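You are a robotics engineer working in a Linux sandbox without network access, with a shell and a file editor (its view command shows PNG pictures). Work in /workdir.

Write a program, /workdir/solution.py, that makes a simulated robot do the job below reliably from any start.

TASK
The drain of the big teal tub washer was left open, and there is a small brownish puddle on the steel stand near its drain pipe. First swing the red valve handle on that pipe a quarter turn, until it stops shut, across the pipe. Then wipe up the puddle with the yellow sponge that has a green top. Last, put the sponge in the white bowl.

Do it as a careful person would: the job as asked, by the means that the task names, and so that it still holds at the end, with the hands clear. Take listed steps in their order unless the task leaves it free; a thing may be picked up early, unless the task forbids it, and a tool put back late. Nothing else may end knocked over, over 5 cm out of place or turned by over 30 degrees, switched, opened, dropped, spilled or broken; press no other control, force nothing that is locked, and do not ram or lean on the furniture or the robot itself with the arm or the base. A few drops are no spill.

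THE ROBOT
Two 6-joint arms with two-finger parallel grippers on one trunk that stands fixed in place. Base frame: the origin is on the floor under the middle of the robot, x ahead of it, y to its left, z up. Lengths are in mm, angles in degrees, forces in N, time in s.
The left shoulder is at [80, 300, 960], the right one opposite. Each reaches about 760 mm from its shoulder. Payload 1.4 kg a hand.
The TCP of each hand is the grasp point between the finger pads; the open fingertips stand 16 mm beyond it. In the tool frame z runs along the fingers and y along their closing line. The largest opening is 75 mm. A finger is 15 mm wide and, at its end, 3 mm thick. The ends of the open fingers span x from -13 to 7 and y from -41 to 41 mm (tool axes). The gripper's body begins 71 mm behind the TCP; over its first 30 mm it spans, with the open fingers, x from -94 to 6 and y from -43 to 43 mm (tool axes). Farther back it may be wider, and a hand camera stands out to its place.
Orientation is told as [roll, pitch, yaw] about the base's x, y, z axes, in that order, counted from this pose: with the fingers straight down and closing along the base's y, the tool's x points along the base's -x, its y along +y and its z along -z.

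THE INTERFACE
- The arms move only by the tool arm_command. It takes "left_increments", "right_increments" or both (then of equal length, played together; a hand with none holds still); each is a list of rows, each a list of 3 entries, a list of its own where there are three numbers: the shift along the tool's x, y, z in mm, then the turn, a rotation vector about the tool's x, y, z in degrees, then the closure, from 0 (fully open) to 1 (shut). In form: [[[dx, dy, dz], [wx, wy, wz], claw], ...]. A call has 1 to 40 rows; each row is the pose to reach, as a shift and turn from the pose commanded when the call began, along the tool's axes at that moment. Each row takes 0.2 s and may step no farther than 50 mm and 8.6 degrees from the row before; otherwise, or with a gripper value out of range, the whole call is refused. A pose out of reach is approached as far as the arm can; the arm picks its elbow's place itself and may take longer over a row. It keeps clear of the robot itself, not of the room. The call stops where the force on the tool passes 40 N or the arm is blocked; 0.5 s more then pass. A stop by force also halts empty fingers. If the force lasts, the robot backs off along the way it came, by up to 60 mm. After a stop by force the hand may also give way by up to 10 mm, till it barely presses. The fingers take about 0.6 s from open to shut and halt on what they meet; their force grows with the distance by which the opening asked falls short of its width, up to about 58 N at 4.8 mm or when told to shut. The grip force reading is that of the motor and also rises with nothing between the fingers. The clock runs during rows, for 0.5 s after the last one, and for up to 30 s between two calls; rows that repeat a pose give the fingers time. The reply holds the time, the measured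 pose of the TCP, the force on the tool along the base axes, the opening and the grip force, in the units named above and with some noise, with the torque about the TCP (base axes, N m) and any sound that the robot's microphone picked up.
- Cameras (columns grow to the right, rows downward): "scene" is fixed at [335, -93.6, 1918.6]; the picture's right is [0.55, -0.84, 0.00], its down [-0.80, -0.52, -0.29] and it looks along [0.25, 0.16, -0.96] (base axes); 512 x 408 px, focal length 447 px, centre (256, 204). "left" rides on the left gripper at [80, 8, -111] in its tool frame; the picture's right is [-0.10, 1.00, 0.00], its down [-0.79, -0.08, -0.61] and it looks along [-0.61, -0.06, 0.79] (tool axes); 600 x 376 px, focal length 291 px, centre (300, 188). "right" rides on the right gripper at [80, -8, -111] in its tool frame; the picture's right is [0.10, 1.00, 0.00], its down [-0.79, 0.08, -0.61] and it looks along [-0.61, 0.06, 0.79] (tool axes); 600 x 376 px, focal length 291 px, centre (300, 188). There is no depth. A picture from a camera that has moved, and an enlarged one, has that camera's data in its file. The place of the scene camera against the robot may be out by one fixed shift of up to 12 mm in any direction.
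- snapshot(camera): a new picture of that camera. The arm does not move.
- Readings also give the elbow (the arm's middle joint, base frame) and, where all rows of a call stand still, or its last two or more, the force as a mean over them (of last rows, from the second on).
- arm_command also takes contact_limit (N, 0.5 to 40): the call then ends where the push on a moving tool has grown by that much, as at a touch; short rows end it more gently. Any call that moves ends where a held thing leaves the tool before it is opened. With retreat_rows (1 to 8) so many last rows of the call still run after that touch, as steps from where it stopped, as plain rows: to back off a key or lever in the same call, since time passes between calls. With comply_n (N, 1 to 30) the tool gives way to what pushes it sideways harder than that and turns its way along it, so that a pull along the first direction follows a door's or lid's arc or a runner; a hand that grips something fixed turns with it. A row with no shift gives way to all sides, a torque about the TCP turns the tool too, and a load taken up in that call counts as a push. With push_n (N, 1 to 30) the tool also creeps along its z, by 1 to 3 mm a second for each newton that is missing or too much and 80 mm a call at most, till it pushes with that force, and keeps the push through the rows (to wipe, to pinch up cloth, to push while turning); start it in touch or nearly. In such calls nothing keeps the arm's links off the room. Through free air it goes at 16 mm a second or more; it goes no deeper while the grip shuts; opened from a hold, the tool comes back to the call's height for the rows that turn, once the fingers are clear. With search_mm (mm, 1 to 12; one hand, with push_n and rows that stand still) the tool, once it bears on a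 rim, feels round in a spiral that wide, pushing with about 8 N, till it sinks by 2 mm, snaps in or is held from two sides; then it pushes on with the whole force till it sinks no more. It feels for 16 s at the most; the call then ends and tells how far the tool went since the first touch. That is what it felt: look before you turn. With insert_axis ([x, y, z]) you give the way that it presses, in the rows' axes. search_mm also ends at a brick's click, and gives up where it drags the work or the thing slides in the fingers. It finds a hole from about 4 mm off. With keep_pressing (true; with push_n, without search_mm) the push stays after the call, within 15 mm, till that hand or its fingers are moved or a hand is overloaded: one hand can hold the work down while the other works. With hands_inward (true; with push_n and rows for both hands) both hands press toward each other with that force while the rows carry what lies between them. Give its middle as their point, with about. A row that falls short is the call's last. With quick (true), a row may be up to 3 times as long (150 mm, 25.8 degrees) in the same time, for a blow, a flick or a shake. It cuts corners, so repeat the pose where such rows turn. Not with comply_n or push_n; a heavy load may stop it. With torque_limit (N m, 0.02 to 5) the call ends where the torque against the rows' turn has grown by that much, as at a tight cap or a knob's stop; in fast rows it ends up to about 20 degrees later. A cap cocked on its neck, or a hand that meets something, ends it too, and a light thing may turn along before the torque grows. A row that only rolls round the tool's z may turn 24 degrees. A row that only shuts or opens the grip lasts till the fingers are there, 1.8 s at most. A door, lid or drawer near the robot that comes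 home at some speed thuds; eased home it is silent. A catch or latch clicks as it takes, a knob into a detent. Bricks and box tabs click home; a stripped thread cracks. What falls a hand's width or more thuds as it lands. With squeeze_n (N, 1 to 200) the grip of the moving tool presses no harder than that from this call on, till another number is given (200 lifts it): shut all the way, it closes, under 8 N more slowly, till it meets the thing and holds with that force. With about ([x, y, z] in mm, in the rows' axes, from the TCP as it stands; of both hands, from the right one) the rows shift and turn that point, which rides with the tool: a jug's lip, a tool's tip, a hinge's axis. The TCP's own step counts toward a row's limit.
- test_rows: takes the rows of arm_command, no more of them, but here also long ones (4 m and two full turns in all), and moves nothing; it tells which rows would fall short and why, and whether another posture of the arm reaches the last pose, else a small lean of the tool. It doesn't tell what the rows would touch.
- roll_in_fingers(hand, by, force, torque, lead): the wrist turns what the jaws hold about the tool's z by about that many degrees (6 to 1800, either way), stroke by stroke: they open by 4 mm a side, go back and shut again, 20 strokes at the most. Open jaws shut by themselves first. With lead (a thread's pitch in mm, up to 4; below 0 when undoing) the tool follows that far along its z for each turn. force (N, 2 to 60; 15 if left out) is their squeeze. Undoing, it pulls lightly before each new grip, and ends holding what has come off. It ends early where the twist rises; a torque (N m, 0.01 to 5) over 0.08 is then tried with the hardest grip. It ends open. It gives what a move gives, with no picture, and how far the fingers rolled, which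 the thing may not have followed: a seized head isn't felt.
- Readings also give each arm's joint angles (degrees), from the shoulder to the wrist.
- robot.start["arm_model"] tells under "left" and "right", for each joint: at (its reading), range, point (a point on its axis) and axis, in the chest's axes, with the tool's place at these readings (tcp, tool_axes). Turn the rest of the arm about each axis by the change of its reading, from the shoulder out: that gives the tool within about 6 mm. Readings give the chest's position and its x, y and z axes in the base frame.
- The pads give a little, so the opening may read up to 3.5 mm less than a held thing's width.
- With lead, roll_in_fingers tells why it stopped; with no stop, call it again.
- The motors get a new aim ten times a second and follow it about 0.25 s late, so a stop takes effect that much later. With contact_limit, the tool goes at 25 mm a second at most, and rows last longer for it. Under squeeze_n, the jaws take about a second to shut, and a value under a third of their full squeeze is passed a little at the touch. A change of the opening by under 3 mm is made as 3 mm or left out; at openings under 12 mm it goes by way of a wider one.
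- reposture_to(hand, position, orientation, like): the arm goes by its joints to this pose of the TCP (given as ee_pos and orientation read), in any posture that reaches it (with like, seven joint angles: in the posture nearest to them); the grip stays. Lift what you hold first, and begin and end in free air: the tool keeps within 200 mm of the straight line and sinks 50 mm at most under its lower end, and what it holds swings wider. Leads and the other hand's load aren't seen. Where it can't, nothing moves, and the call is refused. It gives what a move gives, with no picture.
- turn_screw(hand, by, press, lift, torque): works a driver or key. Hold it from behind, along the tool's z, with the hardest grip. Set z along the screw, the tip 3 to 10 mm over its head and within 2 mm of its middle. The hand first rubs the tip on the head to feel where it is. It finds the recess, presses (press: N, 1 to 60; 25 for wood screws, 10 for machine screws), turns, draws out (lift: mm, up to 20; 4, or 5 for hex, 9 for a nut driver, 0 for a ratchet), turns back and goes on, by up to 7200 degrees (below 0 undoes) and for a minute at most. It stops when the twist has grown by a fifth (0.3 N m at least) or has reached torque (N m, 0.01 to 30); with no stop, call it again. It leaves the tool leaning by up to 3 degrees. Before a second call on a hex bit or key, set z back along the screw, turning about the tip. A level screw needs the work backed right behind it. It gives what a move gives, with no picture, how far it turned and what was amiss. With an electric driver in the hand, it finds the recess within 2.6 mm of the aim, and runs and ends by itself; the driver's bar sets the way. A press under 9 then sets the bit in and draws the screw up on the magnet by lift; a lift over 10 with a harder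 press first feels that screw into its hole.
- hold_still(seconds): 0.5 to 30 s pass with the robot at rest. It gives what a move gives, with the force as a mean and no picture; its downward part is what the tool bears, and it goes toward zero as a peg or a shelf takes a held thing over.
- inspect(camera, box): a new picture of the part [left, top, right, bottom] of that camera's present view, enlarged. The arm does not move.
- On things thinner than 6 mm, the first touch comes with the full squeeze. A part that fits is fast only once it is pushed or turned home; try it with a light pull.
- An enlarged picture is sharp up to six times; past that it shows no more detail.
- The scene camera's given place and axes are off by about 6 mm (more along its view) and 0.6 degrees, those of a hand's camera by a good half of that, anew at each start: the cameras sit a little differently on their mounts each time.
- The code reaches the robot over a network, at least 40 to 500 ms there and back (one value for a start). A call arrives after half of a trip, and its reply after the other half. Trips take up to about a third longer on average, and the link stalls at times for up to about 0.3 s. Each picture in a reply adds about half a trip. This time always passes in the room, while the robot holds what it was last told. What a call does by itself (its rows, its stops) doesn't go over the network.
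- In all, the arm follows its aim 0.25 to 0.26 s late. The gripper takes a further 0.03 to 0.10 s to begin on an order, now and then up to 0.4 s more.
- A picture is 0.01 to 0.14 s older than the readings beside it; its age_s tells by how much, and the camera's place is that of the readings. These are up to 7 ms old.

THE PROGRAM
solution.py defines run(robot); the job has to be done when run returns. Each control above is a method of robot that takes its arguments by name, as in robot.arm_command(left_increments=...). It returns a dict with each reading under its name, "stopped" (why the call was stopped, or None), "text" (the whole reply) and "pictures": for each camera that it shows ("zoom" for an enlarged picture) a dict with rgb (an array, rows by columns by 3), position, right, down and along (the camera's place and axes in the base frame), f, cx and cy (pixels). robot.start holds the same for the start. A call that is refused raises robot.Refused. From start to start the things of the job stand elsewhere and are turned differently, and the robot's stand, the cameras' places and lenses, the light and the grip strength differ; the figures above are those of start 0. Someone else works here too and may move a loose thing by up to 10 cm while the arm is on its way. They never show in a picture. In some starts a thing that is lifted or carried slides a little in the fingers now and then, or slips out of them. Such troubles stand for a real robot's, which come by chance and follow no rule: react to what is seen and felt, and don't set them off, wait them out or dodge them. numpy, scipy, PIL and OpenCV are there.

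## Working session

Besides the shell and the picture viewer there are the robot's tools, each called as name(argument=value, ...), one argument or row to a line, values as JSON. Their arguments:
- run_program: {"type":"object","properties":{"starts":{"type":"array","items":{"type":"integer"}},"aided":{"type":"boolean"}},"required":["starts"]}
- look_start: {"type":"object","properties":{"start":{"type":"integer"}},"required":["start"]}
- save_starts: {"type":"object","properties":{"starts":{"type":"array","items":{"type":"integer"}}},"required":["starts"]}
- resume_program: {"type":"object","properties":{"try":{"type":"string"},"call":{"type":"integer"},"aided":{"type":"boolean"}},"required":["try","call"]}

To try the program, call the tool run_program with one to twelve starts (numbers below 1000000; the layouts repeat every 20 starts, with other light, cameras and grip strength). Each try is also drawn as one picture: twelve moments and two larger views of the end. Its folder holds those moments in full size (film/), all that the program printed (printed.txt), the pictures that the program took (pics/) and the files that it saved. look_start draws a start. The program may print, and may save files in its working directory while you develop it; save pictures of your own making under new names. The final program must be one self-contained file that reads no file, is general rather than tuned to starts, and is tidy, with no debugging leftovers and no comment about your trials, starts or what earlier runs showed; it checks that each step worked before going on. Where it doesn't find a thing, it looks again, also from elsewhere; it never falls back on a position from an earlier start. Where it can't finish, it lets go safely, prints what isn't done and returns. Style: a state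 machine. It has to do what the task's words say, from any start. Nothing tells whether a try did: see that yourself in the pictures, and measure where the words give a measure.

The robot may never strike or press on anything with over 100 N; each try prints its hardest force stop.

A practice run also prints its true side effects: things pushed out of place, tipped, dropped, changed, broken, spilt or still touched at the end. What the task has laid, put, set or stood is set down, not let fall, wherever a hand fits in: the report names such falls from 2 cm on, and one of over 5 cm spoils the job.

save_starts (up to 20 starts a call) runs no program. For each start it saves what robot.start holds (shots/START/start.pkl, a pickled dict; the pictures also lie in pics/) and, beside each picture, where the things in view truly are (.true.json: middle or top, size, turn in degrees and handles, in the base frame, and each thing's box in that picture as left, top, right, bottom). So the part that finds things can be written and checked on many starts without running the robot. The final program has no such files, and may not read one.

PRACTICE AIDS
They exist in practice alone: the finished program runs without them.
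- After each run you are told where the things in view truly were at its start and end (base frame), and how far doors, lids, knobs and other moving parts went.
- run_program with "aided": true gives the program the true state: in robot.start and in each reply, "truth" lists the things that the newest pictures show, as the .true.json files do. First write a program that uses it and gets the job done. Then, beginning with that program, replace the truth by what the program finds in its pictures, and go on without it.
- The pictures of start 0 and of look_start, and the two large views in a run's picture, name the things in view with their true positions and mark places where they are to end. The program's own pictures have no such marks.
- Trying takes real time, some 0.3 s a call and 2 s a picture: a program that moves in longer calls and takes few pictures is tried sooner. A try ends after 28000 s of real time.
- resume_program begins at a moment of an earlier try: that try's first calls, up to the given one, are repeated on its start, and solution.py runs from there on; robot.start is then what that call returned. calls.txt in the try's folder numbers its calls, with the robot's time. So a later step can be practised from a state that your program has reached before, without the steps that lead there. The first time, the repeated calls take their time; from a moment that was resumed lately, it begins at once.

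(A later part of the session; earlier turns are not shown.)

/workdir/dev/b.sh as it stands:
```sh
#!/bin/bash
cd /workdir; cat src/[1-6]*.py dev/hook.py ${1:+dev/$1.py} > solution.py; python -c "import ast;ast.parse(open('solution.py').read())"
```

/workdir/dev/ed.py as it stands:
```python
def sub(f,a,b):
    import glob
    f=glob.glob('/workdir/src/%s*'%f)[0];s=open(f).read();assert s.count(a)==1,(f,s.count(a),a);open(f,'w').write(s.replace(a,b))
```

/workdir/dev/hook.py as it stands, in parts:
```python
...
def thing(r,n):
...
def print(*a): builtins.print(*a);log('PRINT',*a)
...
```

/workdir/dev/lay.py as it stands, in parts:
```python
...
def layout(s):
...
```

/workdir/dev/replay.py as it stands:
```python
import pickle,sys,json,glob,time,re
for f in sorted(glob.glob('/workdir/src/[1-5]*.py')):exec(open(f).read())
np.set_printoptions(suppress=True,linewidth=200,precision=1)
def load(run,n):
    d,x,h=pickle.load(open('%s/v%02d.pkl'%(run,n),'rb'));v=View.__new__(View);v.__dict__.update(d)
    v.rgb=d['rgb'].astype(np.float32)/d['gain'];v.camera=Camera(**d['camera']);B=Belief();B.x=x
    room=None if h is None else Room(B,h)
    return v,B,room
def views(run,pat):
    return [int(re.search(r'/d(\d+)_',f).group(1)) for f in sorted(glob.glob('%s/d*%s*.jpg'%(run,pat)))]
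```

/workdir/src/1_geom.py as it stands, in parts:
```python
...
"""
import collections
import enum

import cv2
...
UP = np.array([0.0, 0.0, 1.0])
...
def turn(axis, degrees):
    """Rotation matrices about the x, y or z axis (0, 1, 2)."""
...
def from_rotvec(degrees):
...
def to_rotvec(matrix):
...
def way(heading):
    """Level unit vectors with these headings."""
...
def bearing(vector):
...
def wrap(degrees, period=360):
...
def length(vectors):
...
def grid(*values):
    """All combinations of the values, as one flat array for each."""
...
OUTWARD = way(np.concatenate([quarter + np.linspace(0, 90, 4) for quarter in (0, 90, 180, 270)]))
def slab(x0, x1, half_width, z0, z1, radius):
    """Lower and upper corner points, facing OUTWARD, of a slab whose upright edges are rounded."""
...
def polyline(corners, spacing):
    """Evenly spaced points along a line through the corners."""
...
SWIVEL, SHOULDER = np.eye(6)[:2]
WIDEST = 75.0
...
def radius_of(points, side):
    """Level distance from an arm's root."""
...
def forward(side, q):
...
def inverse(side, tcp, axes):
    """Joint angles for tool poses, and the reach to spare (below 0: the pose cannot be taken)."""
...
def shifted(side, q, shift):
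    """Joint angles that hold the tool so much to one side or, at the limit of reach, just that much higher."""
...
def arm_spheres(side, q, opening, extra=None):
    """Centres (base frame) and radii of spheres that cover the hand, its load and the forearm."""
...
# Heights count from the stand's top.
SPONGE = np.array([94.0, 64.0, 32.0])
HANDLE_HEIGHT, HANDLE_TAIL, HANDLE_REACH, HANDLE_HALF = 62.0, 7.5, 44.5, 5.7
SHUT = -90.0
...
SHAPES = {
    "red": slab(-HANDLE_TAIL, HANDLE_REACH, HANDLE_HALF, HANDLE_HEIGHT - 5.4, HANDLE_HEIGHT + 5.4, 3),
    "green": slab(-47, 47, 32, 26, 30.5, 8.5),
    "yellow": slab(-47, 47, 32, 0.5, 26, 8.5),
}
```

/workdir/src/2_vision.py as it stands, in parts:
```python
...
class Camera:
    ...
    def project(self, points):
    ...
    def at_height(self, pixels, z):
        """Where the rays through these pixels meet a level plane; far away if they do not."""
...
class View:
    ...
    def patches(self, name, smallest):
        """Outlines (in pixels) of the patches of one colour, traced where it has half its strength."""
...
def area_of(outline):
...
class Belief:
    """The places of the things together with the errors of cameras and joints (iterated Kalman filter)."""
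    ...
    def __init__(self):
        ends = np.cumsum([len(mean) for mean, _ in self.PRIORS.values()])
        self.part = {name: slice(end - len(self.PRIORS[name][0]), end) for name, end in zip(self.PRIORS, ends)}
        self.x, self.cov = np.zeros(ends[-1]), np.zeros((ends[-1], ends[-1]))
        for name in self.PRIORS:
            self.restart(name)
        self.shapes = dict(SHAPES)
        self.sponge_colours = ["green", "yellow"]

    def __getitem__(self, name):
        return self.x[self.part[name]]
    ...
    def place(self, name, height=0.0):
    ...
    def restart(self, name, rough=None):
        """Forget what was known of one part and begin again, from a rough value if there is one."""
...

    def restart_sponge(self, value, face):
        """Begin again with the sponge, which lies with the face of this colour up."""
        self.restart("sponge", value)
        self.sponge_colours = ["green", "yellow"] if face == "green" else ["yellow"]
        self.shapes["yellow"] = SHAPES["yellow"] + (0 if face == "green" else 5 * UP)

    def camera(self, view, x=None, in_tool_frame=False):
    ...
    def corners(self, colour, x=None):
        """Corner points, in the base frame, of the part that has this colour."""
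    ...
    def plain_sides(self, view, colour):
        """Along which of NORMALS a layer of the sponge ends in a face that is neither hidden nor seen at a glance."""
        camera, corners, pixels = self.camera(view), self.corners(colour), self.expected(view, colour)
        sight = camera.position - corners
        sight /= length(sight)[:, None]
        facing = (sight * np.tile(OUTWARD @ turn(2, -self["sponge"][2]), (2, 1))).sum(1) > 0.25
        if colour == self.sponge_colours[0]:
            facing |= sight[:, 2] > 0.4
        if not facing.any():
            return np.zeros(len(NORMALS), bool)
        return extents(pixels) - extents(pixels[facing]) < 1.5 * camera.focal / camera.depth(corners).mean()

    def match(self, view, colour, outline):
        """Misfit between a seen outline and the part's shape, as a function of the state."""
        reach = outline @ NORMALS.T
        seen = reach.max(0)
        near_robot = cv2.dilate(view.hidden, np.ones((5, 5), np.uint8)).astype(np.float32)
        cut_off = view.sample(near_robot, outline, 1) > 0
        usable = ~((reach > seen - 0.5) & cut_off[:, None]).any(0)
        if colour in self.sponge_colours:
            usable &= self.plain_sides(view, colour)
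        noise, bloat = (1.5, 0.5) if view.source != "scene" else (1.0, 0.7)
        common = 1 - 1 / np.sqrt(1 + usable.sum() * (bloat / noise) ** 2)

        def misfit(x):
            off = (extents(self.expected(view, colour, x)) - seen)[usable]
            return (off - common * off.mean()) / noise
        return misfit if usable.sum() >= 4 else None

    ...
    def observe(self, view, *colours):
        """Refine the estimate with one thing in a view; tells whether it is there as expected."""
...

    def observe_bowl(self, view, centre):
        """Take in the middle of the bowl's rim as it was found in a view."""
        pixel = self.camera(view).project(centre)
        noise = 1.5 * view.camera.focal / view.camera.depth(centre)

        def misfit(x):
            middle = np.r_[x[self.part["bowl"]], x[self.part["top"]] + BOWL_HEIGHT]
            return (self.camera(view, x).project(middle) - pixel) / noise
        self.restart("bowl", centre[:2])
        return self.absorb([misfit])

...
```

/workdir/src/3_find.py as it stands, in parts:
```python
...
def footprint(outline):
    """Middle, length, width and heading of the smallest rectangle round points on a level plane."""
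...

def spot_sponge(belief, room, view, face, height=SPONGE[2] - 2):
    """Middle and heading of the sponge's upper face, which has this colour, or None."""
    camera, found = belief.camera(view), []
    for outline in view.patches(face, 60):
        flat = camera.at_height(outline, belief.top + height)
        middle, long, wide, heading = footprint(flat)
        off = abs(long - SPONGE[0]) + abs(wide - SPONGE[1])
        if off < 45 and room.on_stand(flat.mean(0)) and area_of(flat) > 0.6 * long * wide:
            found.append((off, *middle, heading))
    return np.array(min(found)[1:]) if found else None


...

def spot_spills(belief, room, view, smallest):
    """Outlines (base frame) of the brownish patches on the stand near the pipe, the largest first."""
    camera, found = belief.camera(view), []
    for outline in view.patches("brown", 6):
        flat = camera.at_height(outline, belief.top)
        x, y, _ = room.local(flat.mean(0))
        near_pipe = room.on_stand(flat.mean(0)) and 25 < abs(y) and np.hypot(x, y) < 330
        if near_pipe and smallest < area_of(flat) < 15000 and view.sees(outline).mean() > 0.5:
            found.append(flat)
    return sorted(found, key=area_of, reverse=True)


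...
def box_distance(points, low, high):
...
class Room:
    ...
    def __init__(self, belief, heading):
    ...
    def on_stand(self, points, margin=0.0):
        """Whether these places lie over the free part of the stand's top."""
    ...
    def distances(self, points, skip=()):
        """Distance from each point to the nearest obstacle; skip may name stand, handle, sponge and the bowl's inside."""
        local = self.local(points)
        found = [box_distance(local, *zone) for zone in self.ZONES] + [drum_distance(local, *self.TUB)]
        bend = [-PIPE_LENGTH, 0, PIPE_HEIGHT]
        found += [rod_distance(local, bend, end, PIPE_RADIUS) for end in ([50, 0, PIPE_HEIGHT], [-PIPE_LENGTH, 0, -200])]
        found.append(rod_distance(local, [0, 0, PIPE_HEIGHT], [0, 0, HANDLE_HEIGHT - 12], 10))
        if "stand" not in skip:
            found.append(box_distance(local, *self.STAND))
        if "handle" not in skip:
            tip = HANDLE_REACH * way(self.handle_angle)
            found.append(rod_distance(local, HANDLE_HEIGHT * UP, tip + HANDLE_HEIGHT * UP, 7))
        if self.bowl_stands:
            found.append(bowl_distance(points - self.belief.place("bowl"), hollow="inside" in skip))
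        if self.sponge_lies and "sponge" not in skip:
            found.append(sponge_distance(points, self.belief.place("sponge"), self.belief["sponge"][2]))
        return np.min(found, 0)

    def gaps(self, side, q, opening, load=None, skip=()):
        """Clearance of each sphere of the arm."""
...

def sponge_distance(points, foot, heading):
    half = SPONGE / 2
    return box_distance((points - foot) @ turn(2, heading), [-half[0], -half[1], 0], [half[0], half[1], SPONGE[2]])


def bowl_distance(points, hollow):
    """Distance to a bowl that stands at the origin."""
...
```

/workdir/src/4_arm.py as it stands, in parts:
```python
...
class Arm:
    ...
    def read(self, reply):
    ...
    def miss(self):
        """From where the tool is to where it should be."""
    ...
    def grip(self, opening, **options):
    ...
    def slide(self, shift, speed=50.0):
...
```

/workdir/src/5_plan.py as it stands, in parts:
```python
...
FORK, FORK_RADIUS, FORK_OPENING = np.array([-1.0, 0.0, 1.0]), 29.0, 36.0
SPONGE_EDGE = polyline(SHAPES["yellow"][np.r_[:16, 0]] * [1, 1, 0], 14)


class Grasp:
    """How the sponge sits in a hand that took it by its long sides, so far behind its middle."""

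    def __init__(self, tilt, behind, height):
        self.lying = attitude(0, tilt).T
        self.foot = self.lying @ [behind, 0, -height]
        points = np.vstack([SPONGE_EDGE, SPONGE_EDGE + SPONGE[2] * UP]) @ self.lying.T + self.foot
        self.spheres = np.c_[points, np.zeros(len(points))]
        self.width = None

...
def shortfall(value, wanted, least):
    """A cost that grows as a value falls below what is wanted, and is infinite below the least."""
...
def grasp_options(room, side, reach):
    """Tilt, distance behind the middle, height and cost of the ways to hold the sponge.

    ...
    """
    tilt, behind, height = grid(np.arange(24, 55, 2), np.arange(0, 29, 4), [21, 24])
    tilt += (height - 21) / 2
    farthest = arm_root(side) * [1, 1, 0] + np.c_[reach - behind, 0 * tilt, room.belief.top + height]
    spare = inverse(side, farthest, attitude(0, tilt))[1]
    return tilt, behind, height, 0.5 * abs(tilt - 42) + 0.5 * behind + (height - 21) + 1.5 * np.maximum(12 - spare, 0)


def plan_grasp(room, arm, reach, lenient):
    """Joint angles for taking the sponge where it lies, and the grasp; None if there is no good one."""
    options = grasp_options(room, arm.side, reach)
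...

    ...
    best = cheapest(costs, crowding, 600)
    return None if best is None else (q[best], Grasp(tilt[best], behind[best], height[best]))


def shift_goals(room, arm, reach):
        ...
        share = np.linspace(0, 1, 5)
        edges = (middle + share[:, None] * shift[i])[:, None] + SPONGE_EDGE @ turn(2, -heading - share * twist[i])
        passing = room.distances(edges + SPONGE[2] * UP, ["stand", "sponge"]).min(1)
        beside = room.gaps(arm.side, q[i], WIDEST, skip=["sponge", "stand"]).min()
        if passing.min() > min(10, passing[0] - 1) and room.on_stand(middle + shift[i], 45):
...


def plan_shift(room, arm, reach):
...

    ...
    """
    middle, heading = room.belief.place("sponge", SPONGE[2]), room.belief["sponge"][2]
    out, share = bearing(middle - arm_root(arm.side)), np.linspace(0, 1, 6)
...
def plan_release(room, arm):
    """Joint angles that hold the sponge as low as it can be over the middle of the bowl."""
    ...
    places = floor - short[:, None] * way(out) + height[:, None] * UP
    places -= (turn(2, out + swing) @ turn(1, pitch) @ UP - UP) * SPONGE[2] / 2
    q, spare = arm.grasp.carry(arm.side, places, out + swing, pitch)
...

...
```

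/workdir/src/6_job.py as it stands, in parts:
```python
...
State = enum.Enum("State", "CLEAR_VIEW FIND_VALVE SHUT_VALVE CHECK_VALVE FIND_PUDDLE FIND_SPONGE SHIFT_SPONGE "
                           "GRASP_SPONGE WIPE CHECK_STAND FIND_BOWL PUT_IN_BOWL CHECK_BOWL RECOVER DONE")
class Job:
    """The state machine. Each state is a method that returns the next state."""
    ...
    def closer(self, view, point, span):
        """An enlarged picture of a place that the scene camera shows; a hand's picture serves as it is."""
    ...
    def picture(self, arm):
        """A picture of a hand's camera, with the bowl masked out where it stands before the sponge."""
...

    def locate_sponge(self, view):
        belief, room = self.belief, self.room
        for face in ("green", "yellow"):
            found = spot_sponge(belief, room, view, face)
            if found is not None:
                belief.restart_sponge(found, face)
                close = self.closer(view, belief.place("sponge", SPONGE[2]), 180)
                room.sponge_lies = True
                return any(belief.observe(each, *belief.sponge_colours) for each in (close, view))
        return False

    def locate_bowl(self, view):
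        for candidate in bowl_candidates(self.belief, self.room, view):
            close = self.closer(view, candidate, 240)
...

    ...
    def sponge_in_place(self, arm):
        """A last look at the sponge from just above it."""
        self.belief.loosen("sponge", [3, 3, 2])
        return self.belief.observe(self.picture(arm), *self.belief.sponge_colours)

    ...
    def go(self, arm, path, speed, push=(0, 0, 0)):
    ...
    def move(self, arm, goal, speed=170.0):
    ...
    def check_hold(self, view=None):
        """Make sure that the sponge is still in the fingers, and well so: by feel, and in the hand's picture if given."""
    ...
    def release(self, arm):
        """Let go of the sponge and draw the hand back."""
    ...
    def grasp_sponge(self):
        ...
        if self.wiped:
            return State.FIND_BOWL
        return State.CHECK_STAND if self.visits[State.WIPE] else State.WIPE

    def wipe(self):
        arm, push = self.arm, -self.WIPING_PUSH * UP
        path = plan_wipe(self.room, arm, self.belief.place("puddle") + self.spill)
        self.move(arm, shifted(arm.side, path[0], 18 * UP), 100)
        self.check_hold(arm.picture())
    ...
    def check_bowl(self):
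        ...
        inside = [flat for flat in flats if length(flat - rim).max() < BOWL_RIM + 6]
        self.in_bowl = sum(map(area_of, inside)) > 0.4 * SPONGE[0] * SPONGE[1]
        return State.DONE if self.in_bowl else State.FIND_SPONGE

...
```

```bash
cd /workdir && python - <<'E'
import sys; sys.path.insert(0,'dev')
from ed import sub
sub('1','import collections\nimport enum','import collections\nimport copy\nimport enum')
sub('1','SPONGE = np.array([94.0, 64.0, 32.0])\n','SPONGE, LAYERS = np.array([94.0, 64.0, 32.0]), ("green", "yellow")\n')
sub('2','''        self.sponge_colours = ["green", "yellow"]

''','''        self.restart_sponge(None, 0)

''')
sub('2','''    def restart_sponge(self, value, face):
        """Begin again with the sponge, which lies with the face of this colour up."""
        self.restart("sponge", value)
        self.sponge_colours = ["green", "yellow"] if face == "green" else ["yellow"]
        self.shapes["yellow"] = SHAPES["yellow"] + (0 if face == "green" else 5 * UP)
''','''    def restart_sponge(self, rough, roll):
        """Begin again with the sponge, rolled about its length: 0 is green side up, 90 either way is on its edge."""
        self.restart("sponge", rough)
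        self.sponge_roll = turn(0, roll)
        long, wide, high = self.sponge_size = abs(self.sponge_roll @ SPONGE)
        self.sponge_edge = polyline(slab(-long / 2, long / 2, wide / 2, 0, 0, 8.5)[np.r_[:16, 0]], 14)
        for colour in LAYERS:
            self.shapes[colour] = (SHAPES[colour] - SPONGE[2] / 2 * UP) @ self.sponge_roll.T + high / 2 * UP
''')
sub('2','''        facing = (sight * np.tile(OUTWARD @ turn(2, -self["sponge"][2]), (2, 1))).sum(1) > 0.25
        if colour == self.sponge_colours[0]:
            facing |= sight[:, 2] > 0.4
''','''        sight = sight @ turn(2, self["sponge"][2]) @ self.sponge_roll
        facing = (sight * np.tile(OUTWARD, (2, 1))).sum(1) > 0.25
        facing |= sight[:, 2] > 0.4 if colour == "green" else sight[:, 2] < -0.4
''')
sub('2','if colour in self.sponge_colours:','if colour in LAYERS:')
sub('2','''    def observe_bowl(self''','''    def fit_sponge(self, view, rough, roll):
        """Fit the sponge afresh with this roll; tells by what share its drawn layers and the seen colours agree."""
        self.restart_sponge(rough, roll)
        self.observe(view, *LAYERS)
        drawn, seen = np.zeros((2,) + view.hidden.shape, np.uint8)
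        eye = self.camera(view).position
        for label, colour in enumerate(sorted(LAYERS, key=lambda name: -length(self.corners(name).mean(0) - eye)), 1):
            cv2.fillConvexPoly(drawn, cv2.convexHull(np.int32(self.expected(view, colour).round())), label)
            seen[view.colour(colour)[0]] = label
        counted = (drawn + seen > 0) & (cv2.dilate(drawn, np.ones((81, 81), np.uint8)) > 0) & (view.hidden == 0)
        return (drawn == seen)[counted].sum() / max(counted.sum(), 1)

    def observe_bowl(self''')
s=open('src/3_find.py').read()
a=s.index('def spot_sponge(');b=s.index('def spot_spills(')
s=s[:a]+'''def spot_sponges(belief, room, view):
    """Middles and headings of the green or yellow patches on the stand that may be the sponge, the largest first."""
    camera, found = belief.camera(view), []
    for outline in view.patches("green", 60) + view.patches("yellow", 60):
        flat = camera.at_height(outline, belief.top + SPONGE[2])
        middle, long, wide, heading = footprint(flat)
        fits = abs(long - SPONGE[0]) < 35 and wide > 18 and area_of(flat) > 0.6 * long * wide
        if fits and room.on_stand(flat.mean(0)):
            found.append((area_of(flat), *middle, heading))
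    return [np.array(entry[1:]) for entry in sorted(found, reverse=True)]


def shows_load(belief, view, load):
    """Whether a hand's picture shows the sides and the foot of the held sponge where the grasp has them."""
    expected = belief.camera(view, in_tool_frame=True).project(load[:, :3])
    for outline in view.patches("yellow", 1500):
        (left, foot), right = outline.min(0) - expected.min(0), outline[:, 0].max() - expected[:, 0].max()
        # The foot, at the picture's top, may run on into its mirror image in the steel.
        if max(abs(left), abs(right), foot) < 38:
            return True
    return False


'''+s[b:]
open('src/3_find.py','w').write(s)
sub('3','''            found.append(sponge_distance(points, self.belief.place("sponge"), self.belief["sponge"][2]))
''','''            size = self.belief.sponge_size
            from_middle = (points - self.belief.place("sponge", size[2] / 2)) @ turn(2, self.belief["sponge"][2])
            found.append(box_distance(from_middle, -size / 2, size / 2))
''')
sub('3','''def sponge_distance(points, foot, heading):
    half = SPONGE / 2
    return box_distance((points - foot) @ turn(2, heading), [-half[0], -half[1], 0], [half[0], half[1], SPONGE[2]])


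''','')
sub('5','''SPONGE_EDGE = polyline(SHAPES["yellow"][np.r_[:16, 0]] * [1, 1, 0], 14)
''','')
sub('5','''    def __init__(self, tilt, behind, height):''','''    def __init__(self, belief, tilt, behind, height):''')
sub('5','''        points = np.vstack([SPONGE_EDGE, SPONGE_EDGE + SPONGE[2] * UP]) @ self.lying.T + self.foot
''','''        points = np.vstack([belief.sponge_edge, belief.sponge_edge + belief.sponge_size[2] * UP]) @ self.lying.T + self.foot
''')
sub('5','''    tilt, behind, height = grid(np.arange(24, 55, 2), np.arange(0, 29, 4), [21, 24])
    tilt += (height - 21) / 2
''','''    tilt, behind, higher = grid(np.arange(24, 55, 2), np.arange(0, 29, 4), [0, 3])
    tilt, height = tilt + higher / 2, 0.66 * room.belief.sponge_size[2] + higher
''')
sub('5','0.5 * behind + (height - 21) +','0.5 * behind + higher +')
sub('5','Grasp(tilt[best], behind[best], height[best])','Grasp(room.belief, tilt[best], behind[best], height[best])')
sub('5','''        edges = (middle + share[:, None] * shift[i])[:, None] + SPONGE_EDGE @ turn(2, -heading - share * twist[i])
        passing = room.distances(edges + SPONGE[2] * UP, ["stand", "sponge"]).min(1)
''','''        edges = (middle + share[:, None] * shift[i])[:, None] + room.belief.sponge_edge @ turn(2, -heading - share * twist[i])
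        passing = room.distances(edges + room.belief.sponge_size[2] * UP, ["stand", "sponge"]).min(1)
''')
sub('5','room.belief.place("sponge", SPONGE[2]), room.belief["sponge"][2]','room.belief.place("sponge", room.belief.sponge_size[2]), room.belief["sponge"][2]')
sub('5','@ UP - UP) * SPONGE[2] / 2','@ UP - UP) * room.belief.sponge_size[2] / 2')
s=open('src/6_job.py').read()
a=s.index('    def locate_sponge(');b=s.index('    def locate_bowl(')
s=s[:a]+'''    def locate_sponge(self, view):
        belief = self.belief
        for rough in spot_sponges(belief, self.room, view):
            close = self.closer(view, np.r_[rough[:2], belief.top + SPONGE[2]], 180)
            agreement, roll = max((copy.deepcopy(belief).fit_sponge(close, rough, roll), roll) for roll in (0, 90, -90, 180))
            log('   sponge', close.n, rough, agreement, roll)  # DEV
            if agreement > 0.6:
                belief.fit_sponge(close, rough, roll)
                self.room.sponge_lies = True
                return True
        return False

'''+s[b:]
s=s.replace('*belief.sponge_colours','*LAYERS').replace('*self.belief.sponge_colours','*LAYERS')
open('src/6_job.py','w').write(s)
sub('6','> 0.4 * SPONGE[0] * SPONGE[1]','> 0.3 * SPONGE[0] * SPONGE[1]')
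sub('6','''            return State.FIND_BOWL
        self.release(arm)
''','''            return State.FIND_BOWL
        if arm.miss[2] < -5:
            # The sponge drags on the bowl's wall: help it down.
            self.go(arm, q, 35, -1.5 * UP)
            self.go(arm, q, 35)
        self.release(arm)
''')
E
grep -n 'sponge_colours\|SPONGE_EDGE\|SPONGE\[' src/*.py | cut -c1-150
cat > dev/t_sp.py <<'E'
exec(open('dev/replay.py').read())
def log(*a):pass
for run in sorted(sum([glob.glob('runs/%s*'%a) for a in sys.argv[1:]],[])):
    L=open(run+'/log.txt').read();out=[]
    ns=[int(m.group(1)) for m in re.finditer(r'pic (\d+) find_\w+_scene\n   obs \1 (green|yellow)',L)][:5]
    for n in ns:
        try:v,B,room=load(run,n);o,_,_=load(run,n-1)
        except Exception:continue
        if len(B.x)!=len(Belief().x) or v.camera.focal<600:continue
        B.cov=np.eye(len(B.x))*.05
        C=spot_sponges(B,room,o)
        if not C:out.append('none');continue
        t=time.process_time();r=[copy.deepcopy(B).fit_sponge(v,C[0],roll) for roll in(0,90,-90,180)]
        out.append('%d[%d] %s %.1fs'%(n,len(C),' '.join('%.2f'%a for a in r),time.process_time()-t))
    print(run[5:],' | '.join(out),flush=True)
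E
timeout 500 python dev/t_sp.py 022 021
```

```text
src/2_vision.py:170:            self.shapes[colour] = (SHAPES[colour] - SPONGE[2] / 2 * UP) @ self.sponge_roll.T + high / 2 * UP
src/3_find.py:46:        flat = camera.at_height(outline, belief.top + SPONGE[2])
src/3_find.py:48:        fits = abs(long - SPONGE[0]) < 35 and wide > 18 and area_of(flat) > 0.6 * long * wide
src/6_job.py:121:            close = self.closer(view, np.r_[rough[:2], belief.top + SPONGE[2]], 180)
src/6_job.py:431:        self.in_bowl = sum(map(area_of, inside)) > 0.3 * SPONGE[0] * SPONGE[1]
021_start0 4[1] 0.98 0.08 0.22 0.07 0.1s | 17[1] 0.98 0.08 0.22 0.07 0.1s | 25[1] 0.97 0.08 0.22 0.07 0.1s | 36[1] 0.97 0.08 0.27 0.02 0.1s
021_start12 4[1] 0.95 0.11 0.14 0.02 0.1s | 17[1] 0.95 0.31 0.14 0.01 0.1s | 23[1] 0.95 0.11 0.14 0.01 0.1s | 34[1] 0.95 0.32 0.07 0.02 0.1s
021_start16 4[1] 0.97 0.16 0.07 0.01 0.1s | 17[1] 0.97 0.16 0.07 0.01 0.1s | 26[1] 0.97 0.08 0.15 0.01 0.1s | 38[1] 0.97 0.20 0.07 0.02 0.1s
021_start2 4[1] 0.96 0.15 0.08 0.02 0.1s | 17[1] 0.97 0.15 0.08 0.02 0.1s | 25[1] 0.97 0.14 0.08 0.02 0.1s | 36[1] 0.96 0.17 0.08 0.04 0.1s
021_start8 4[1] 0.97 0.10 0.07 0.00 0.1s | 17[1] 0.98 0.11 0.07 0.00 0.1s | 25[1] 0.98 0.10 0.07 0.00 0.1s | 33[1] 0.97 0.16 0.07 0.01 0.1s | 45[1] 0.97 0.07 0.15 0.00 0.1s
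022_start1049 4[1] 0.96 0.01 0.16 0.03 0.2s | 17[1] 0.97 0.01 0.16 0.03 0.2s | 26[1] 0.96 0.07 0.22 0.04 0.1s
022_start140 4[1] 0.97 0.08 0.30 0.02 0.1s | 17[1] 0.97 0.08 0.30 0.01 0.1s
022_start241 4[1] 0.97 0.10 0.07 0.00 0.1s | 17[1] 0.98 0.10 0.07 0.00 0.1s | 25[1] 0.12 0.86 0.08 0.37 0.1s | 27[1] 0.12 0.86 0.08 0.37 0.1s | 29[1] 0.12 0.86 0.08 0.37 0.1s
022_start342 4[1] 0.98 0.13 0.07 0.00 0.1s | 17[1] 0.98 0.13 0.07 0.00 0.1s
022_start443 4[1] 0.97 0.15 0.08 0.02 0.1s | 17[1] 0.97 0.15 0.08 0.02 0.1s
022_start544 4[1] 0.97 0.21 0.07 0.03 0.1s | 17[1] 0.97 0.20 0.07 0.03 0.1s | 26[1] 0.96 0.16 0.07 0.01 0.1s
022_start645 4[1] 0.97 0.07 0.15 0.01 0.1s | 17[1] 0.97 0.07 0.16 0.01 0.1s | 26[1] 0.97 0.08 0.09 0.01 0.1s
022_start746 4[1] 0.95 0.20 0.07 0.02 0.1s | 17[1] 0.95 0.20 0.07 0.03 0.1s
022_start847 4[1] 0.97 0.11 0.09 0.01 0.1s | 17[1] 0.98 0.11 0.09 0.01 0.1s | 26[1] 0.96 0.13 0.11 0.02 0.2s
022_start948 4[1] 0.97 0.06 0.33 0.01 0.1s | 17[1] 0.97 0.06 0.33 0.07 0.1s | 27[1] 0.98 0.09 0.10 0.01 0.2s
```

```bash
cd /workdir && cat > dev/e16.py <<'E'
# squeeze experiment: many grasps with offsets; the valve is skipped
def sv(self):
    self.valve_shut=True;return State.FIND_PUDDLE
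Job.shut_valve=sv
def sp(arm):
    t=thing(arm.reply,'sponge');c=np.array(t['corners']);e=[c[1]-c[0],c[2]-c[1]]
    return np.array(t['centre']),bearing(max(e,key=length)),t['top_z']
def gs(self):
    arm,room,B=self.arm,self.room,self.belief
    q,g=plan_grasp(room,arm,self.reach,True);self.move(arm,shifted(arm.side,q,45*UP),120);self.sponge_in_place(arm)
    c0,h0,_=sp(arm);b0=B['sponge'].copy()
    for sq in (6,9,12,15):
      for dz,roll,dy in ((0,0,0),(-3,0,0),(7,0,0),(3,7,0),(3,-7,0),(3,5,4),(3,-5,-4),(3,5,-4)):
        c,h,top=sp(arm)
        if top>900:
            builtins.print('ON EDGE');self.wiped=self.in_bowl=True;return State.DONE
        B['sponge'][:]=b0+np.r_[(c-c0)[:2],wrap(h-h0,180)]
        q,g=plan_grasp(room,arm,self.reach,True);p,R=forward(arm.side,q);hd=bearing(R[:,2])
        q,_=inverse(arm.side,p+dz*UP+dy*way(hd+90),from_rotvec(roll*way(hd))@R)
        self.move(arm,shifted(arm.side,q,32*UP),80);self.go(arm,q,40);z0=-arm.miss[2]
        arm.grip(0,squeeze_n=sq);w=arm.opening;f=arm.reply[arm.side+'_finger_force'];z1=-arm.miss[2];c1,_,t1=sp(arm)
        if (dz,roll)==(0,0):arm.picture()
        log('EXP sq',sq,(dz,roll,dy),'b%.0f'%(g.lying.T@g.foot)[0],'z %.0f->%.0f'%(z0,z1),'w',w,'F',f,'mid',c1[2],'top',t1)
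        arm.grip(WIDEST);arm.aim_known=False;arm.slide(40*UP)
    self.wiped=self.in_bowl=True;return State.DONE
Job.grasp_sponge=gs
E
dev/b.sh e16
```

```text
(no output)
```

run_program(
  starts=[241,443],
  aided=true,
)

```text
start 241: the program ran to its end; ended at 74 s after 45 calls; force stops 0; side effects: sponge was laid on the spill, not wiped over it; picture: runs/024_start241/film.png
truly, at the start (base frame, mm): washer drain valve middle [455.0, -568.0, 919.0], turned to 90.0 degrees (shut 0.0, open 90.0); sponge middle [583.0, -314.0, 878.0]; enamel bowl middle [797.0, -261.0, 890.0], turned 105.0 degrees; washer lid middle [514.0, -797.0, 1139.0], turned to -0.0 degrees (shut 0.0, open 92.0)
truly, at the end (base frame, mm): washer drain valve middle [455.0, -568.0, 919.0], turned to 90.0 degrees (shut 0.0, open 90.0); sponge middle [577.0, -299.0, 895.0]; enamel bowl middle [797.0, -261.0, 890.0], turned 105.0 degrees; washing tablet middle [728.0, -516.0, 869.0], turned -135.0 degrees; steriliser door middle [869.0, -381.0, 987.0], turned to 0.0 degrees (shut 0.0, open 105.0); steel beaker middle [877.0, -28.0, 912.0], turned 135.0 degrees
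truly, parts that move: washer drain valve turns from 0 (shut) to 90 (open) degrees: 90 at the start, 90 to 90 on the way, 90 at the end; washer lid turns from 0 (shut) to 92 (open) degrees: -0 at the start, -0 to -0 on the way, -0 at the end; steriliser door turns from 0 (shut) to 105 (open) degrees: 0 at the start, 0 to 0 on the way, 0 at the end
ON EDGE
All done.

start 443: the program ran to its end; ended at 124 s after 76 calls; force stops 0; side effects: sponge was laid on the spill, not wiped over it; picture: runs/024_start443/film.png
truly, at the start (base frame, mm): washer drain valve middle [723.0, -180.0, 919.0], turned to 90.0 degrees (shut 0.0, open 90.0); sponge middle [628.0, 84.0, 878.0]; enamel bowl middle [810.0, 204.0, 890.0], turned -89.0 degrees; steel beaker middle [640.0, 500.0, 912.0], turned -180.0 degrees
truly, at the end (base frame, mm): washer drain valve middle [723.0, -180.0, 919.0], turned to 90.0 degrees (shut 0.0, open 90.0); sponge middle [636.0, 80.0, 895.0]; enamel bowl middle [810.0, 204.0, 890.0], turned -89.0 degrees; washing tablet middle [880.0, 50.0, 869.0], turned -90.0 degrees; steriliser door middle [884.0, 245.0, 987.0], turned to 0.0 degrees (shut 0.0, open 105.0); washing tablet middle [940.0, 50.0, 869.0], turned -90.0 degrees; steel beaker middle [640.0, 500.0, 912.0], turned -180.0 degrees; steriliser key middle [940.0, 190.0, 1134.0], slid to -0.0 (shut 0.0, open 3.0)
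truly, parts that move: washer drain valve turns from 0 (shut) to 90 (open) degrees: 90 at the start, 90 to 90 on the way, 90 at the end; washer lid turns from 0 (shut) to 92 (open) degrees: -0 at the start, -0 to -0 on the way, -0 at the end; washer crank turns from 0 (shut) to 360 (open) degrees: 0 at the start, 0 to 0 on the way, 0 at the end; steriliser door turns from 0 (shut) to 105 (open) degrees: 0 at the start, 0 to 0 on the way, 0 at the end; steriliser key slides from 0 (shut) to 3 (open) mm: -0 at the start, -0 to -0 on the way, -0 at the end
ON EDGE
All done.
```

```bash
cd /workdir && for s in 241 443; do grep EXP runs/024_start$s/log.txt; done; sed -n '/== GRASP_SPONGE/,$p' runs/024_start241/log.txt | cut -c1-200;  python dev/mont.py /tmp/o.png 3 520 runs/024_start241/d*grasp*.jpg runs/024_start443/d*grasp*.jpg
```

```text
EXP sq 6 (0, 0, 0) b20 z -2->-6 w 29.6 F 4.1 mid 895.0 top 928.0
EXP sq 6 (0, 0, 0) b28 z 1->0 w 53.5 F 3.7 mid 878.0 top 894.0
EXP sq 6 (-3, 0, 0) b28 z -0->-0 w 54.0 F 3.9 mid 878.0 top 895.0
EXP sq 6 (7, 0, 0) b28 z -1->4 w 46.0 F 3.6 mid 880.0 top 898.0
EXP sq 6 (3, 7, 0) b28 z 1->-1 w 51.2 F 3.9 mid 878.0 top 895.0
EXP sq 6 (3, -7, 0) b28 z 7->-7 w 28.8 F 3.8 mid 894.0 top 927.0[ WARN:0@0.011] global loadsave.cpp:275 findDecoder imread_('runs/024_start241/d*grasp*.jpg'): can't open/read file: check file path/integrity
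Traceback (most recent call last):
  File "/workdir/dev/mont.py", line 5, in <module>
    im=cv2.imread(f);h=int(im.shape[0]*W/im.shape[1]);im=cv2.resize(im,(W,h),interpolation=cv2.INTER_CUBIC if W>im.shape[1] else cv2.INTER_AREA)
                           ^^^^^^^^
AttributeError: 'NoneType' object has no attribute 'shape'
```

View /tmp/o.png

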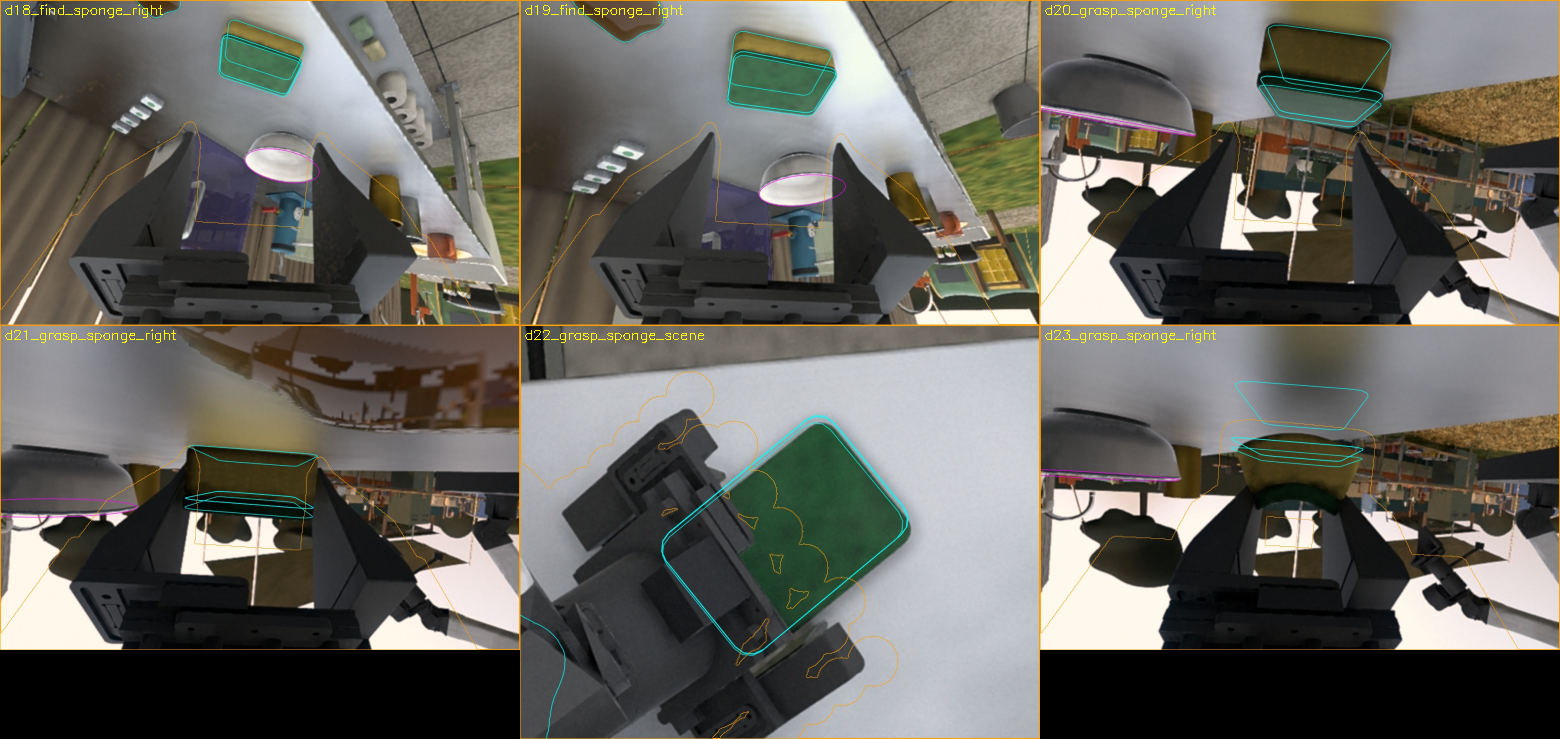

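```bash
cd /workdir && tail -22 runs/024_start241/log.txt | cut -c1-200; tail -12 runs/024_start443/log.txt | cut -c1-200; F=$(ls runs/024_start241/d*.jpg | tail -2; ls runs/024_start443/d*.jpg | tail -2); python dev/mont.py /tmp/o2.png 2 760 $F
```

```text
   obs 16 red False None [ 451.  -560.5  315.4] top 862.9
   obs 16 brown True [0.1 3.8] [ 520.9 -438.3] top 862.1
   obs 16 green True [0.2 1.5] [ 580.2 -311.5   78.8] top 862.1
   r t48 [ 527.6 -324.5  995.5] h14 t25 miss [0.8 0.  0.6] F [-5.  1. -3.] w75.0/0 sp [ 583. -314.  878.] 78 top 894.0
   pic 17 find_sponge_right
   obs 17 red False None [ 445.7 -556.   315.3] top 862.1
   obs 17 brown True [0.2 0.5] [ 520.2 -436.8] top 862.1
   obs 17 green True [0.2 0.3] [ 580.7 -310.5   78.8] top 862.2
   plan_grasp 0.0s (array([ 24. ,   0. , -21.1]), array([-15.9,  61.6,  41. ,  76.9, -54. , -89.4]))
   plan_grasp 0.0s (array([ 24. ,   0. , -21.1]), array([-15.9,  61.6,  41. ,  76.9, -54. , -89.4]))
   r t56 [ 581.9 -336.2  924.4] h70 t54 miss [ 1.2 -0.9 -1.4] F [ 2. -1.  1.] w75.0/0 sp [ 583. -314.  878.] 78 top 894.0
   pic 18 find_sponge_right
   obs 18 green True [0.8 3.4] [ 577.6 -307.8   79.6] top 862.1
   plan_grasp 0.0s (array([ 20. ,   0. , -21.1]), array([-15.3,  60.7,  42.8,  76.3, -54. , -89.7]))
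   r t60 [ 577.6 -329.2  907.5] h72 t54 miss [-0.  -0.7 -5.9] F [ 4. -3.  1.] w75.0/0 sp [ 582. -314.  879.] 78 top 895.0
   r t62 [ 572.4 -325.5  881.3] h75 t55 miss [-1.6  1.9 -1.9] F [-8.  3. -1.] w75.0/0 sp [ 571. -300.  895.] -82 top 927.0
   r t67 [ 573.6 -325.6  877.7] h75 t55 miss [-0.3  1.8 -5.5] F [-4.  1.  0.] w29.6/4 sp [ 579. -299.  895.] -90 top 928.0
   pic 19 find_sponge_right
EXP sq 6 (0, 0, 0) b20 z -2->-6 w 29.6 F 4.1 mid 895.0 top 928.0
   r t71 [ 573.2 -324.6  878.5] h75 t55 miss [-0.8  2.9 -4.7] F [-4.  1. -0.] w75.0/0 sp [ 577. -299.  895.] -85 top 927.0
   r t74 [ 577.4 -325.8  917.5] h72 t55 miss [-0.5  0.1  1.3] F [10. -6.  2.] w75.0/0 sp [ 577. -299.  895.] -85 top 927.0
PRINT All done.
   l t107 [620.2 115.5 888.9] h-71 t56 miss [ 1.1 -0.3 -1.5] F [-2.  0.  1.] w51.2/4 sp [634.  84. 878.] -76 top 895.0
EXP sq 6 (3, 7, 0) b28 z 1->-1 w 51.2 F 3.9 mid 878.0 top 895.0
   l t109 [620.2 115.5 888.9] h-71 t56 miss [ 1.1 -0.3 -1.5] F [-1.  0.  1.] w75.0/0 sp [634.  84. 878.] -78 top 894.0
   l t112 [621.3 116.3 928.4] h-71 t56 miss [ 1.1  0.9 -0.6] F [-1. -1. -2.] w75.0/0 sp [634.  84. 878.] -78 top 894.0
   plan_grasp 0.0s (array([ 28. ,   0. , -24.1]), array([-7.8, 65.2, 35.5, 53.2, 50.9, 57.7]))
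   l t114 [614.5 117.6 919.1] h-80 t57 miss [2.2 0.3 1.5] F [-6.  1.  1.] w75.0/0 sp [631.  83. 878.] -74 top 894.0
   l t115 [616.7 116.5 893.9] h-81 t57 miss [ 7.5 -1.2  6.7] F [ 7. -0.  1.] w75.0/0 sp [636.  85. 885.] -72 top 913.0
   l t120 [609.7 118.7 880.6] h-83 t57 miss [ 0.6  1.  -6.6] F [-1. -1.  0.] w28.8/4 sp [639.  81. 894.] -46 top 927.0
EXP sq 6 (3, -7, 0) b28 z 7->-7 w 28.8 F 3.8 mid 894.0 top 927.0
   l t121 [605.3 118.6 883.5] h-84 t57 miss [-3.8  0.9 -3.6] F [-2.  0.  1.] w75.0/0 sp [636.  80. 895.] -44 top 927.0
   l t124 [608.9 117.9 923.5] h-82 t58 miss [-0.4 -0.2  2. ] F [-2.  0. -1.] w75.0/0 sp [636.  80. 895.] -44 top 927.0
PRINT All done.
```

View /tmp/o2.png

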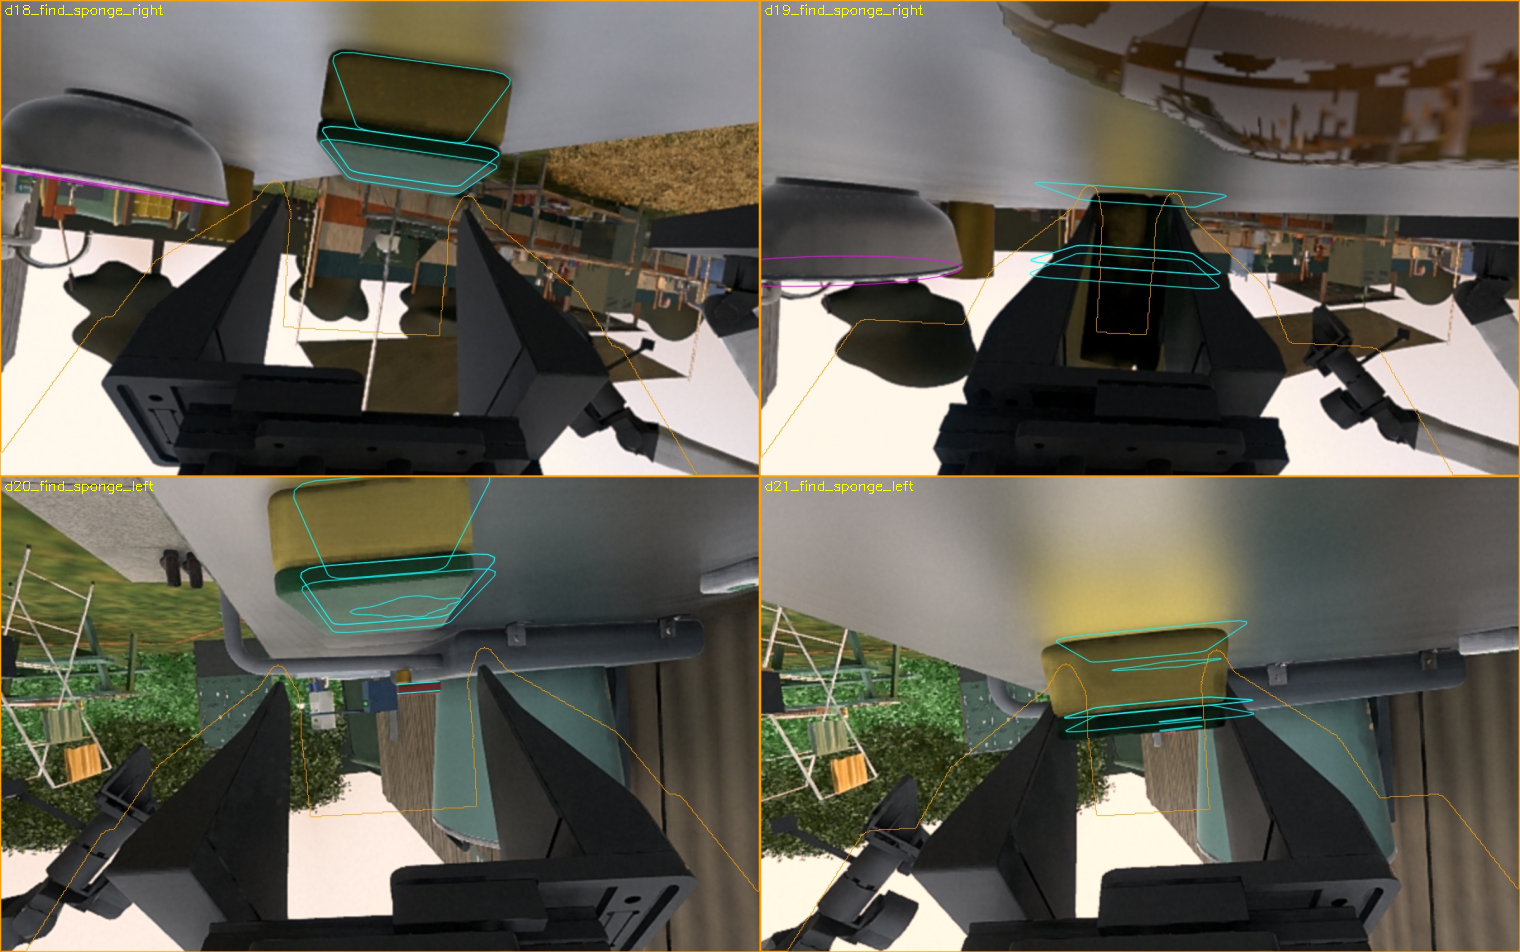

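```bash
cd /workdir && python - <<'E'
import sys; sys.path.insert(0,'dev')
from ed import sub
sub('1','''    """Joint angles that hold the tool so much to one side or, at the limit of reach, just that much higher."""
    tcp, axes = forward(side, q)
    moved, spare = inverse(side, tcp + shift, axes)
    return moved if spare > 4 else q - SHOULDER * np.degrees(shift[2] / radius_of(tcp, side))
''','''    """Joint angles that hold the tool so much to one side, tipped about its closing line if its reach demands that."""
    tcp, axes = forward(side, q)
    moved, spare = inverse(side, tcp + shift, axes @ turn(1, sorted(np.arange(-20, 20.1, 0.5), key=abs)))
    return moved[np.minimum(spare, 4).argmax()]
''')
sub('6','''        planned = np.full(3, np.inf)
''','''        planned, high = np.full(3, np.inf), belief.sponge_size[2]
''')
sub('6','shifted(arm.side, q, 45 * UP), 120)','shifted(arm.side, q, (high + 15) * UP), 120)')
sub('6','''        self.move(arm, shifted(arm.side, q, 32 * UP), 60)
        self.go(arm, q, 40)
''','''        descent = [shifted(arm.side, q, height * UP) for height in np.linspace(high + 7, 0, 5)]
        self.move(arm, descent[0], 60)
        self.go(arm, descent, 40)
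''')
sub('6','''        arm.slide(22 * UP)
        self.check_hold()
        if self.wiped:''','''        arm.slide(22 * UP)
        self.check_hold(arm.picture())
        if self.wiped:''')
sub('5','''    costs = np.where(room.on_stand(places, 60), 0.2 * np.hypot(x, y) + 0.2 * abs(swing) + shortfall(spare, 30, 8), np.inf)
''','''    free = room.on_stand(places, 60) & (length(places - room.belief.place("puddle")) > 100)
    costs = np.where(free, 0.2 * np.hypot(x, y) + 0.2 * abs(swing) + shortfall(spare, 30, 8), np.inf)
''')
E
cat > /tmp/t.py <<'E'
exec(open('dev/lay.py').read().split("if __name__")[0])
def d(side,q0,q):
    p0,R0=forward(side,q0);p,R=forward(side,q);return '%s tip %.1f'%((p-p0).round(0),length(to_rotvec(R0.T@R)))
for s in range(20):
    B,room,arm,b=layout(s);side=arm.side;reach=max(radius_of(B.place('puddle'),side)+8,radius_of(B.place('bowl'),side)-30)
    g=plan_grasp(room,arm,reach,True);out='%d'%s
    if g is None:print(out,'none');continue
    q,arm.grasp=g;out+=' grasp '+d(side,q,shifted(side,q,47*UP))
    arm.load=arm.grasp.spheres;arm.opening=34;room.sponge_lies=False
    try:
        q=plan_release(room,arm);c,r=arm_spheres(side,q,34,arm.load);u=shifted(side,q,max(0,B.top+78-(c[:,2]-r).min())*UP)
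        c,r=arm_spheres(side,u,34,arm.load);out+=' | release '+d(side,q,u)+' lowest %.0f'%((c[:,2]-r).min()-B.top)+' gap %.0f'%room.gaps(side,u,34,arm.load).min()
        out+=' | away '+d(side,q,shifted(side,q,55*UP-12*forward(side,q)[1][:,2]))
    except Trouble as e:out+=str(e)
    print(out)
E
python /tmp/t.py
```

```text
0 grasp [ 0. -0. 47.] tip 0.0 | release [ 0.  0. 54.] tip 0.0 lowest 78 gap 22 | away [-9. -0. 63.] tip 0.0
1 grasp [-7.  1. 44.] tip 14.0 | release [-0.  0. 59.] tip 4.5 lowest 67 gap 35 | away [-11.  -1.  60.] tip 1.5
2 grasp [ 0.  0. 47.] tip 0.0 | release [-0. -0. 56.] tip 3.0 lowest 76 gap 20 | away [-8. -2. 64.] tip 2.0
3 grasp [ 0. -0. 47.] tip 0.0 | release [ 0. -0. 68.] tip 4.0 lowest 68 gap -15 | away [-11.   1.  60.] tip 0.0
4 none
5 none
6 grasp [ 0.  0. 47.] tip 0.0 | release [-0. -0. 71.] tip 0.0 lowest 78 gap 22 | away [-1. -6. 65.] tip 0.0
7 none
8 grasp [ 0. -0. 47.] tip 2.0 | release [-0.  0. 72.] tip 5.0 lowest 82 gap 26 | away [-6. -1. 65.] tip 3.0
9 none
10 grasp [ 0.  0. 47.] tip 0.0 | release [ 0.  0. 65.] tip 4.5 lowest 82 gap 26 | away [-7. -1. 65.] tip 3.0
11 none
12 grasp [-0.  0. 47.] tip 0.0 | release [ 0. -0. 71.] tip 0.0 lowest 78 gap 22 | away [-2. -6. 65.] tip 0.0
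13 grasp [ 0.  0. 47.] tip 0.5 | release [ 0.  0. 50.] tip 1.0 lowest 77 gap 21 | away [-9.  0. 62.] tip 0.0
14 none
15 grasp [ 0.  0. 47.] tip 0.0 | release [ 0.  0. 57.] tip 2.5 lowest 76 gap 20 | away [-10.  -1.  62.] tip 0.5
16 grasp [-0.  0. 47.] tip 0.0 | release [-0.  0. 65.] tip 2.0 lowest 80 gap 24 | away [-7. -1. 65.] tip 0.5
17 grasp [ 0. -0. 47.] tip 0.0 | release [-0. -0. 82.] tip 0.0 lowest 78 gap 22 | away [-6.  1. 65.] tip 0.0
18 grasp [ 0.  0. 47.] tip 0.0 | release [-0.  0. 74.] tip 0.0 lowest 78 gap 22 | away [-6. -0. 65.] tip 0.0
19 grasp [-0. -0. 47.] tip 0.0 | release [ 0.  0. 69.] tip 5.0 lowest 83 gap 27 | away [-8.  1. 64.] tip 2.5
```

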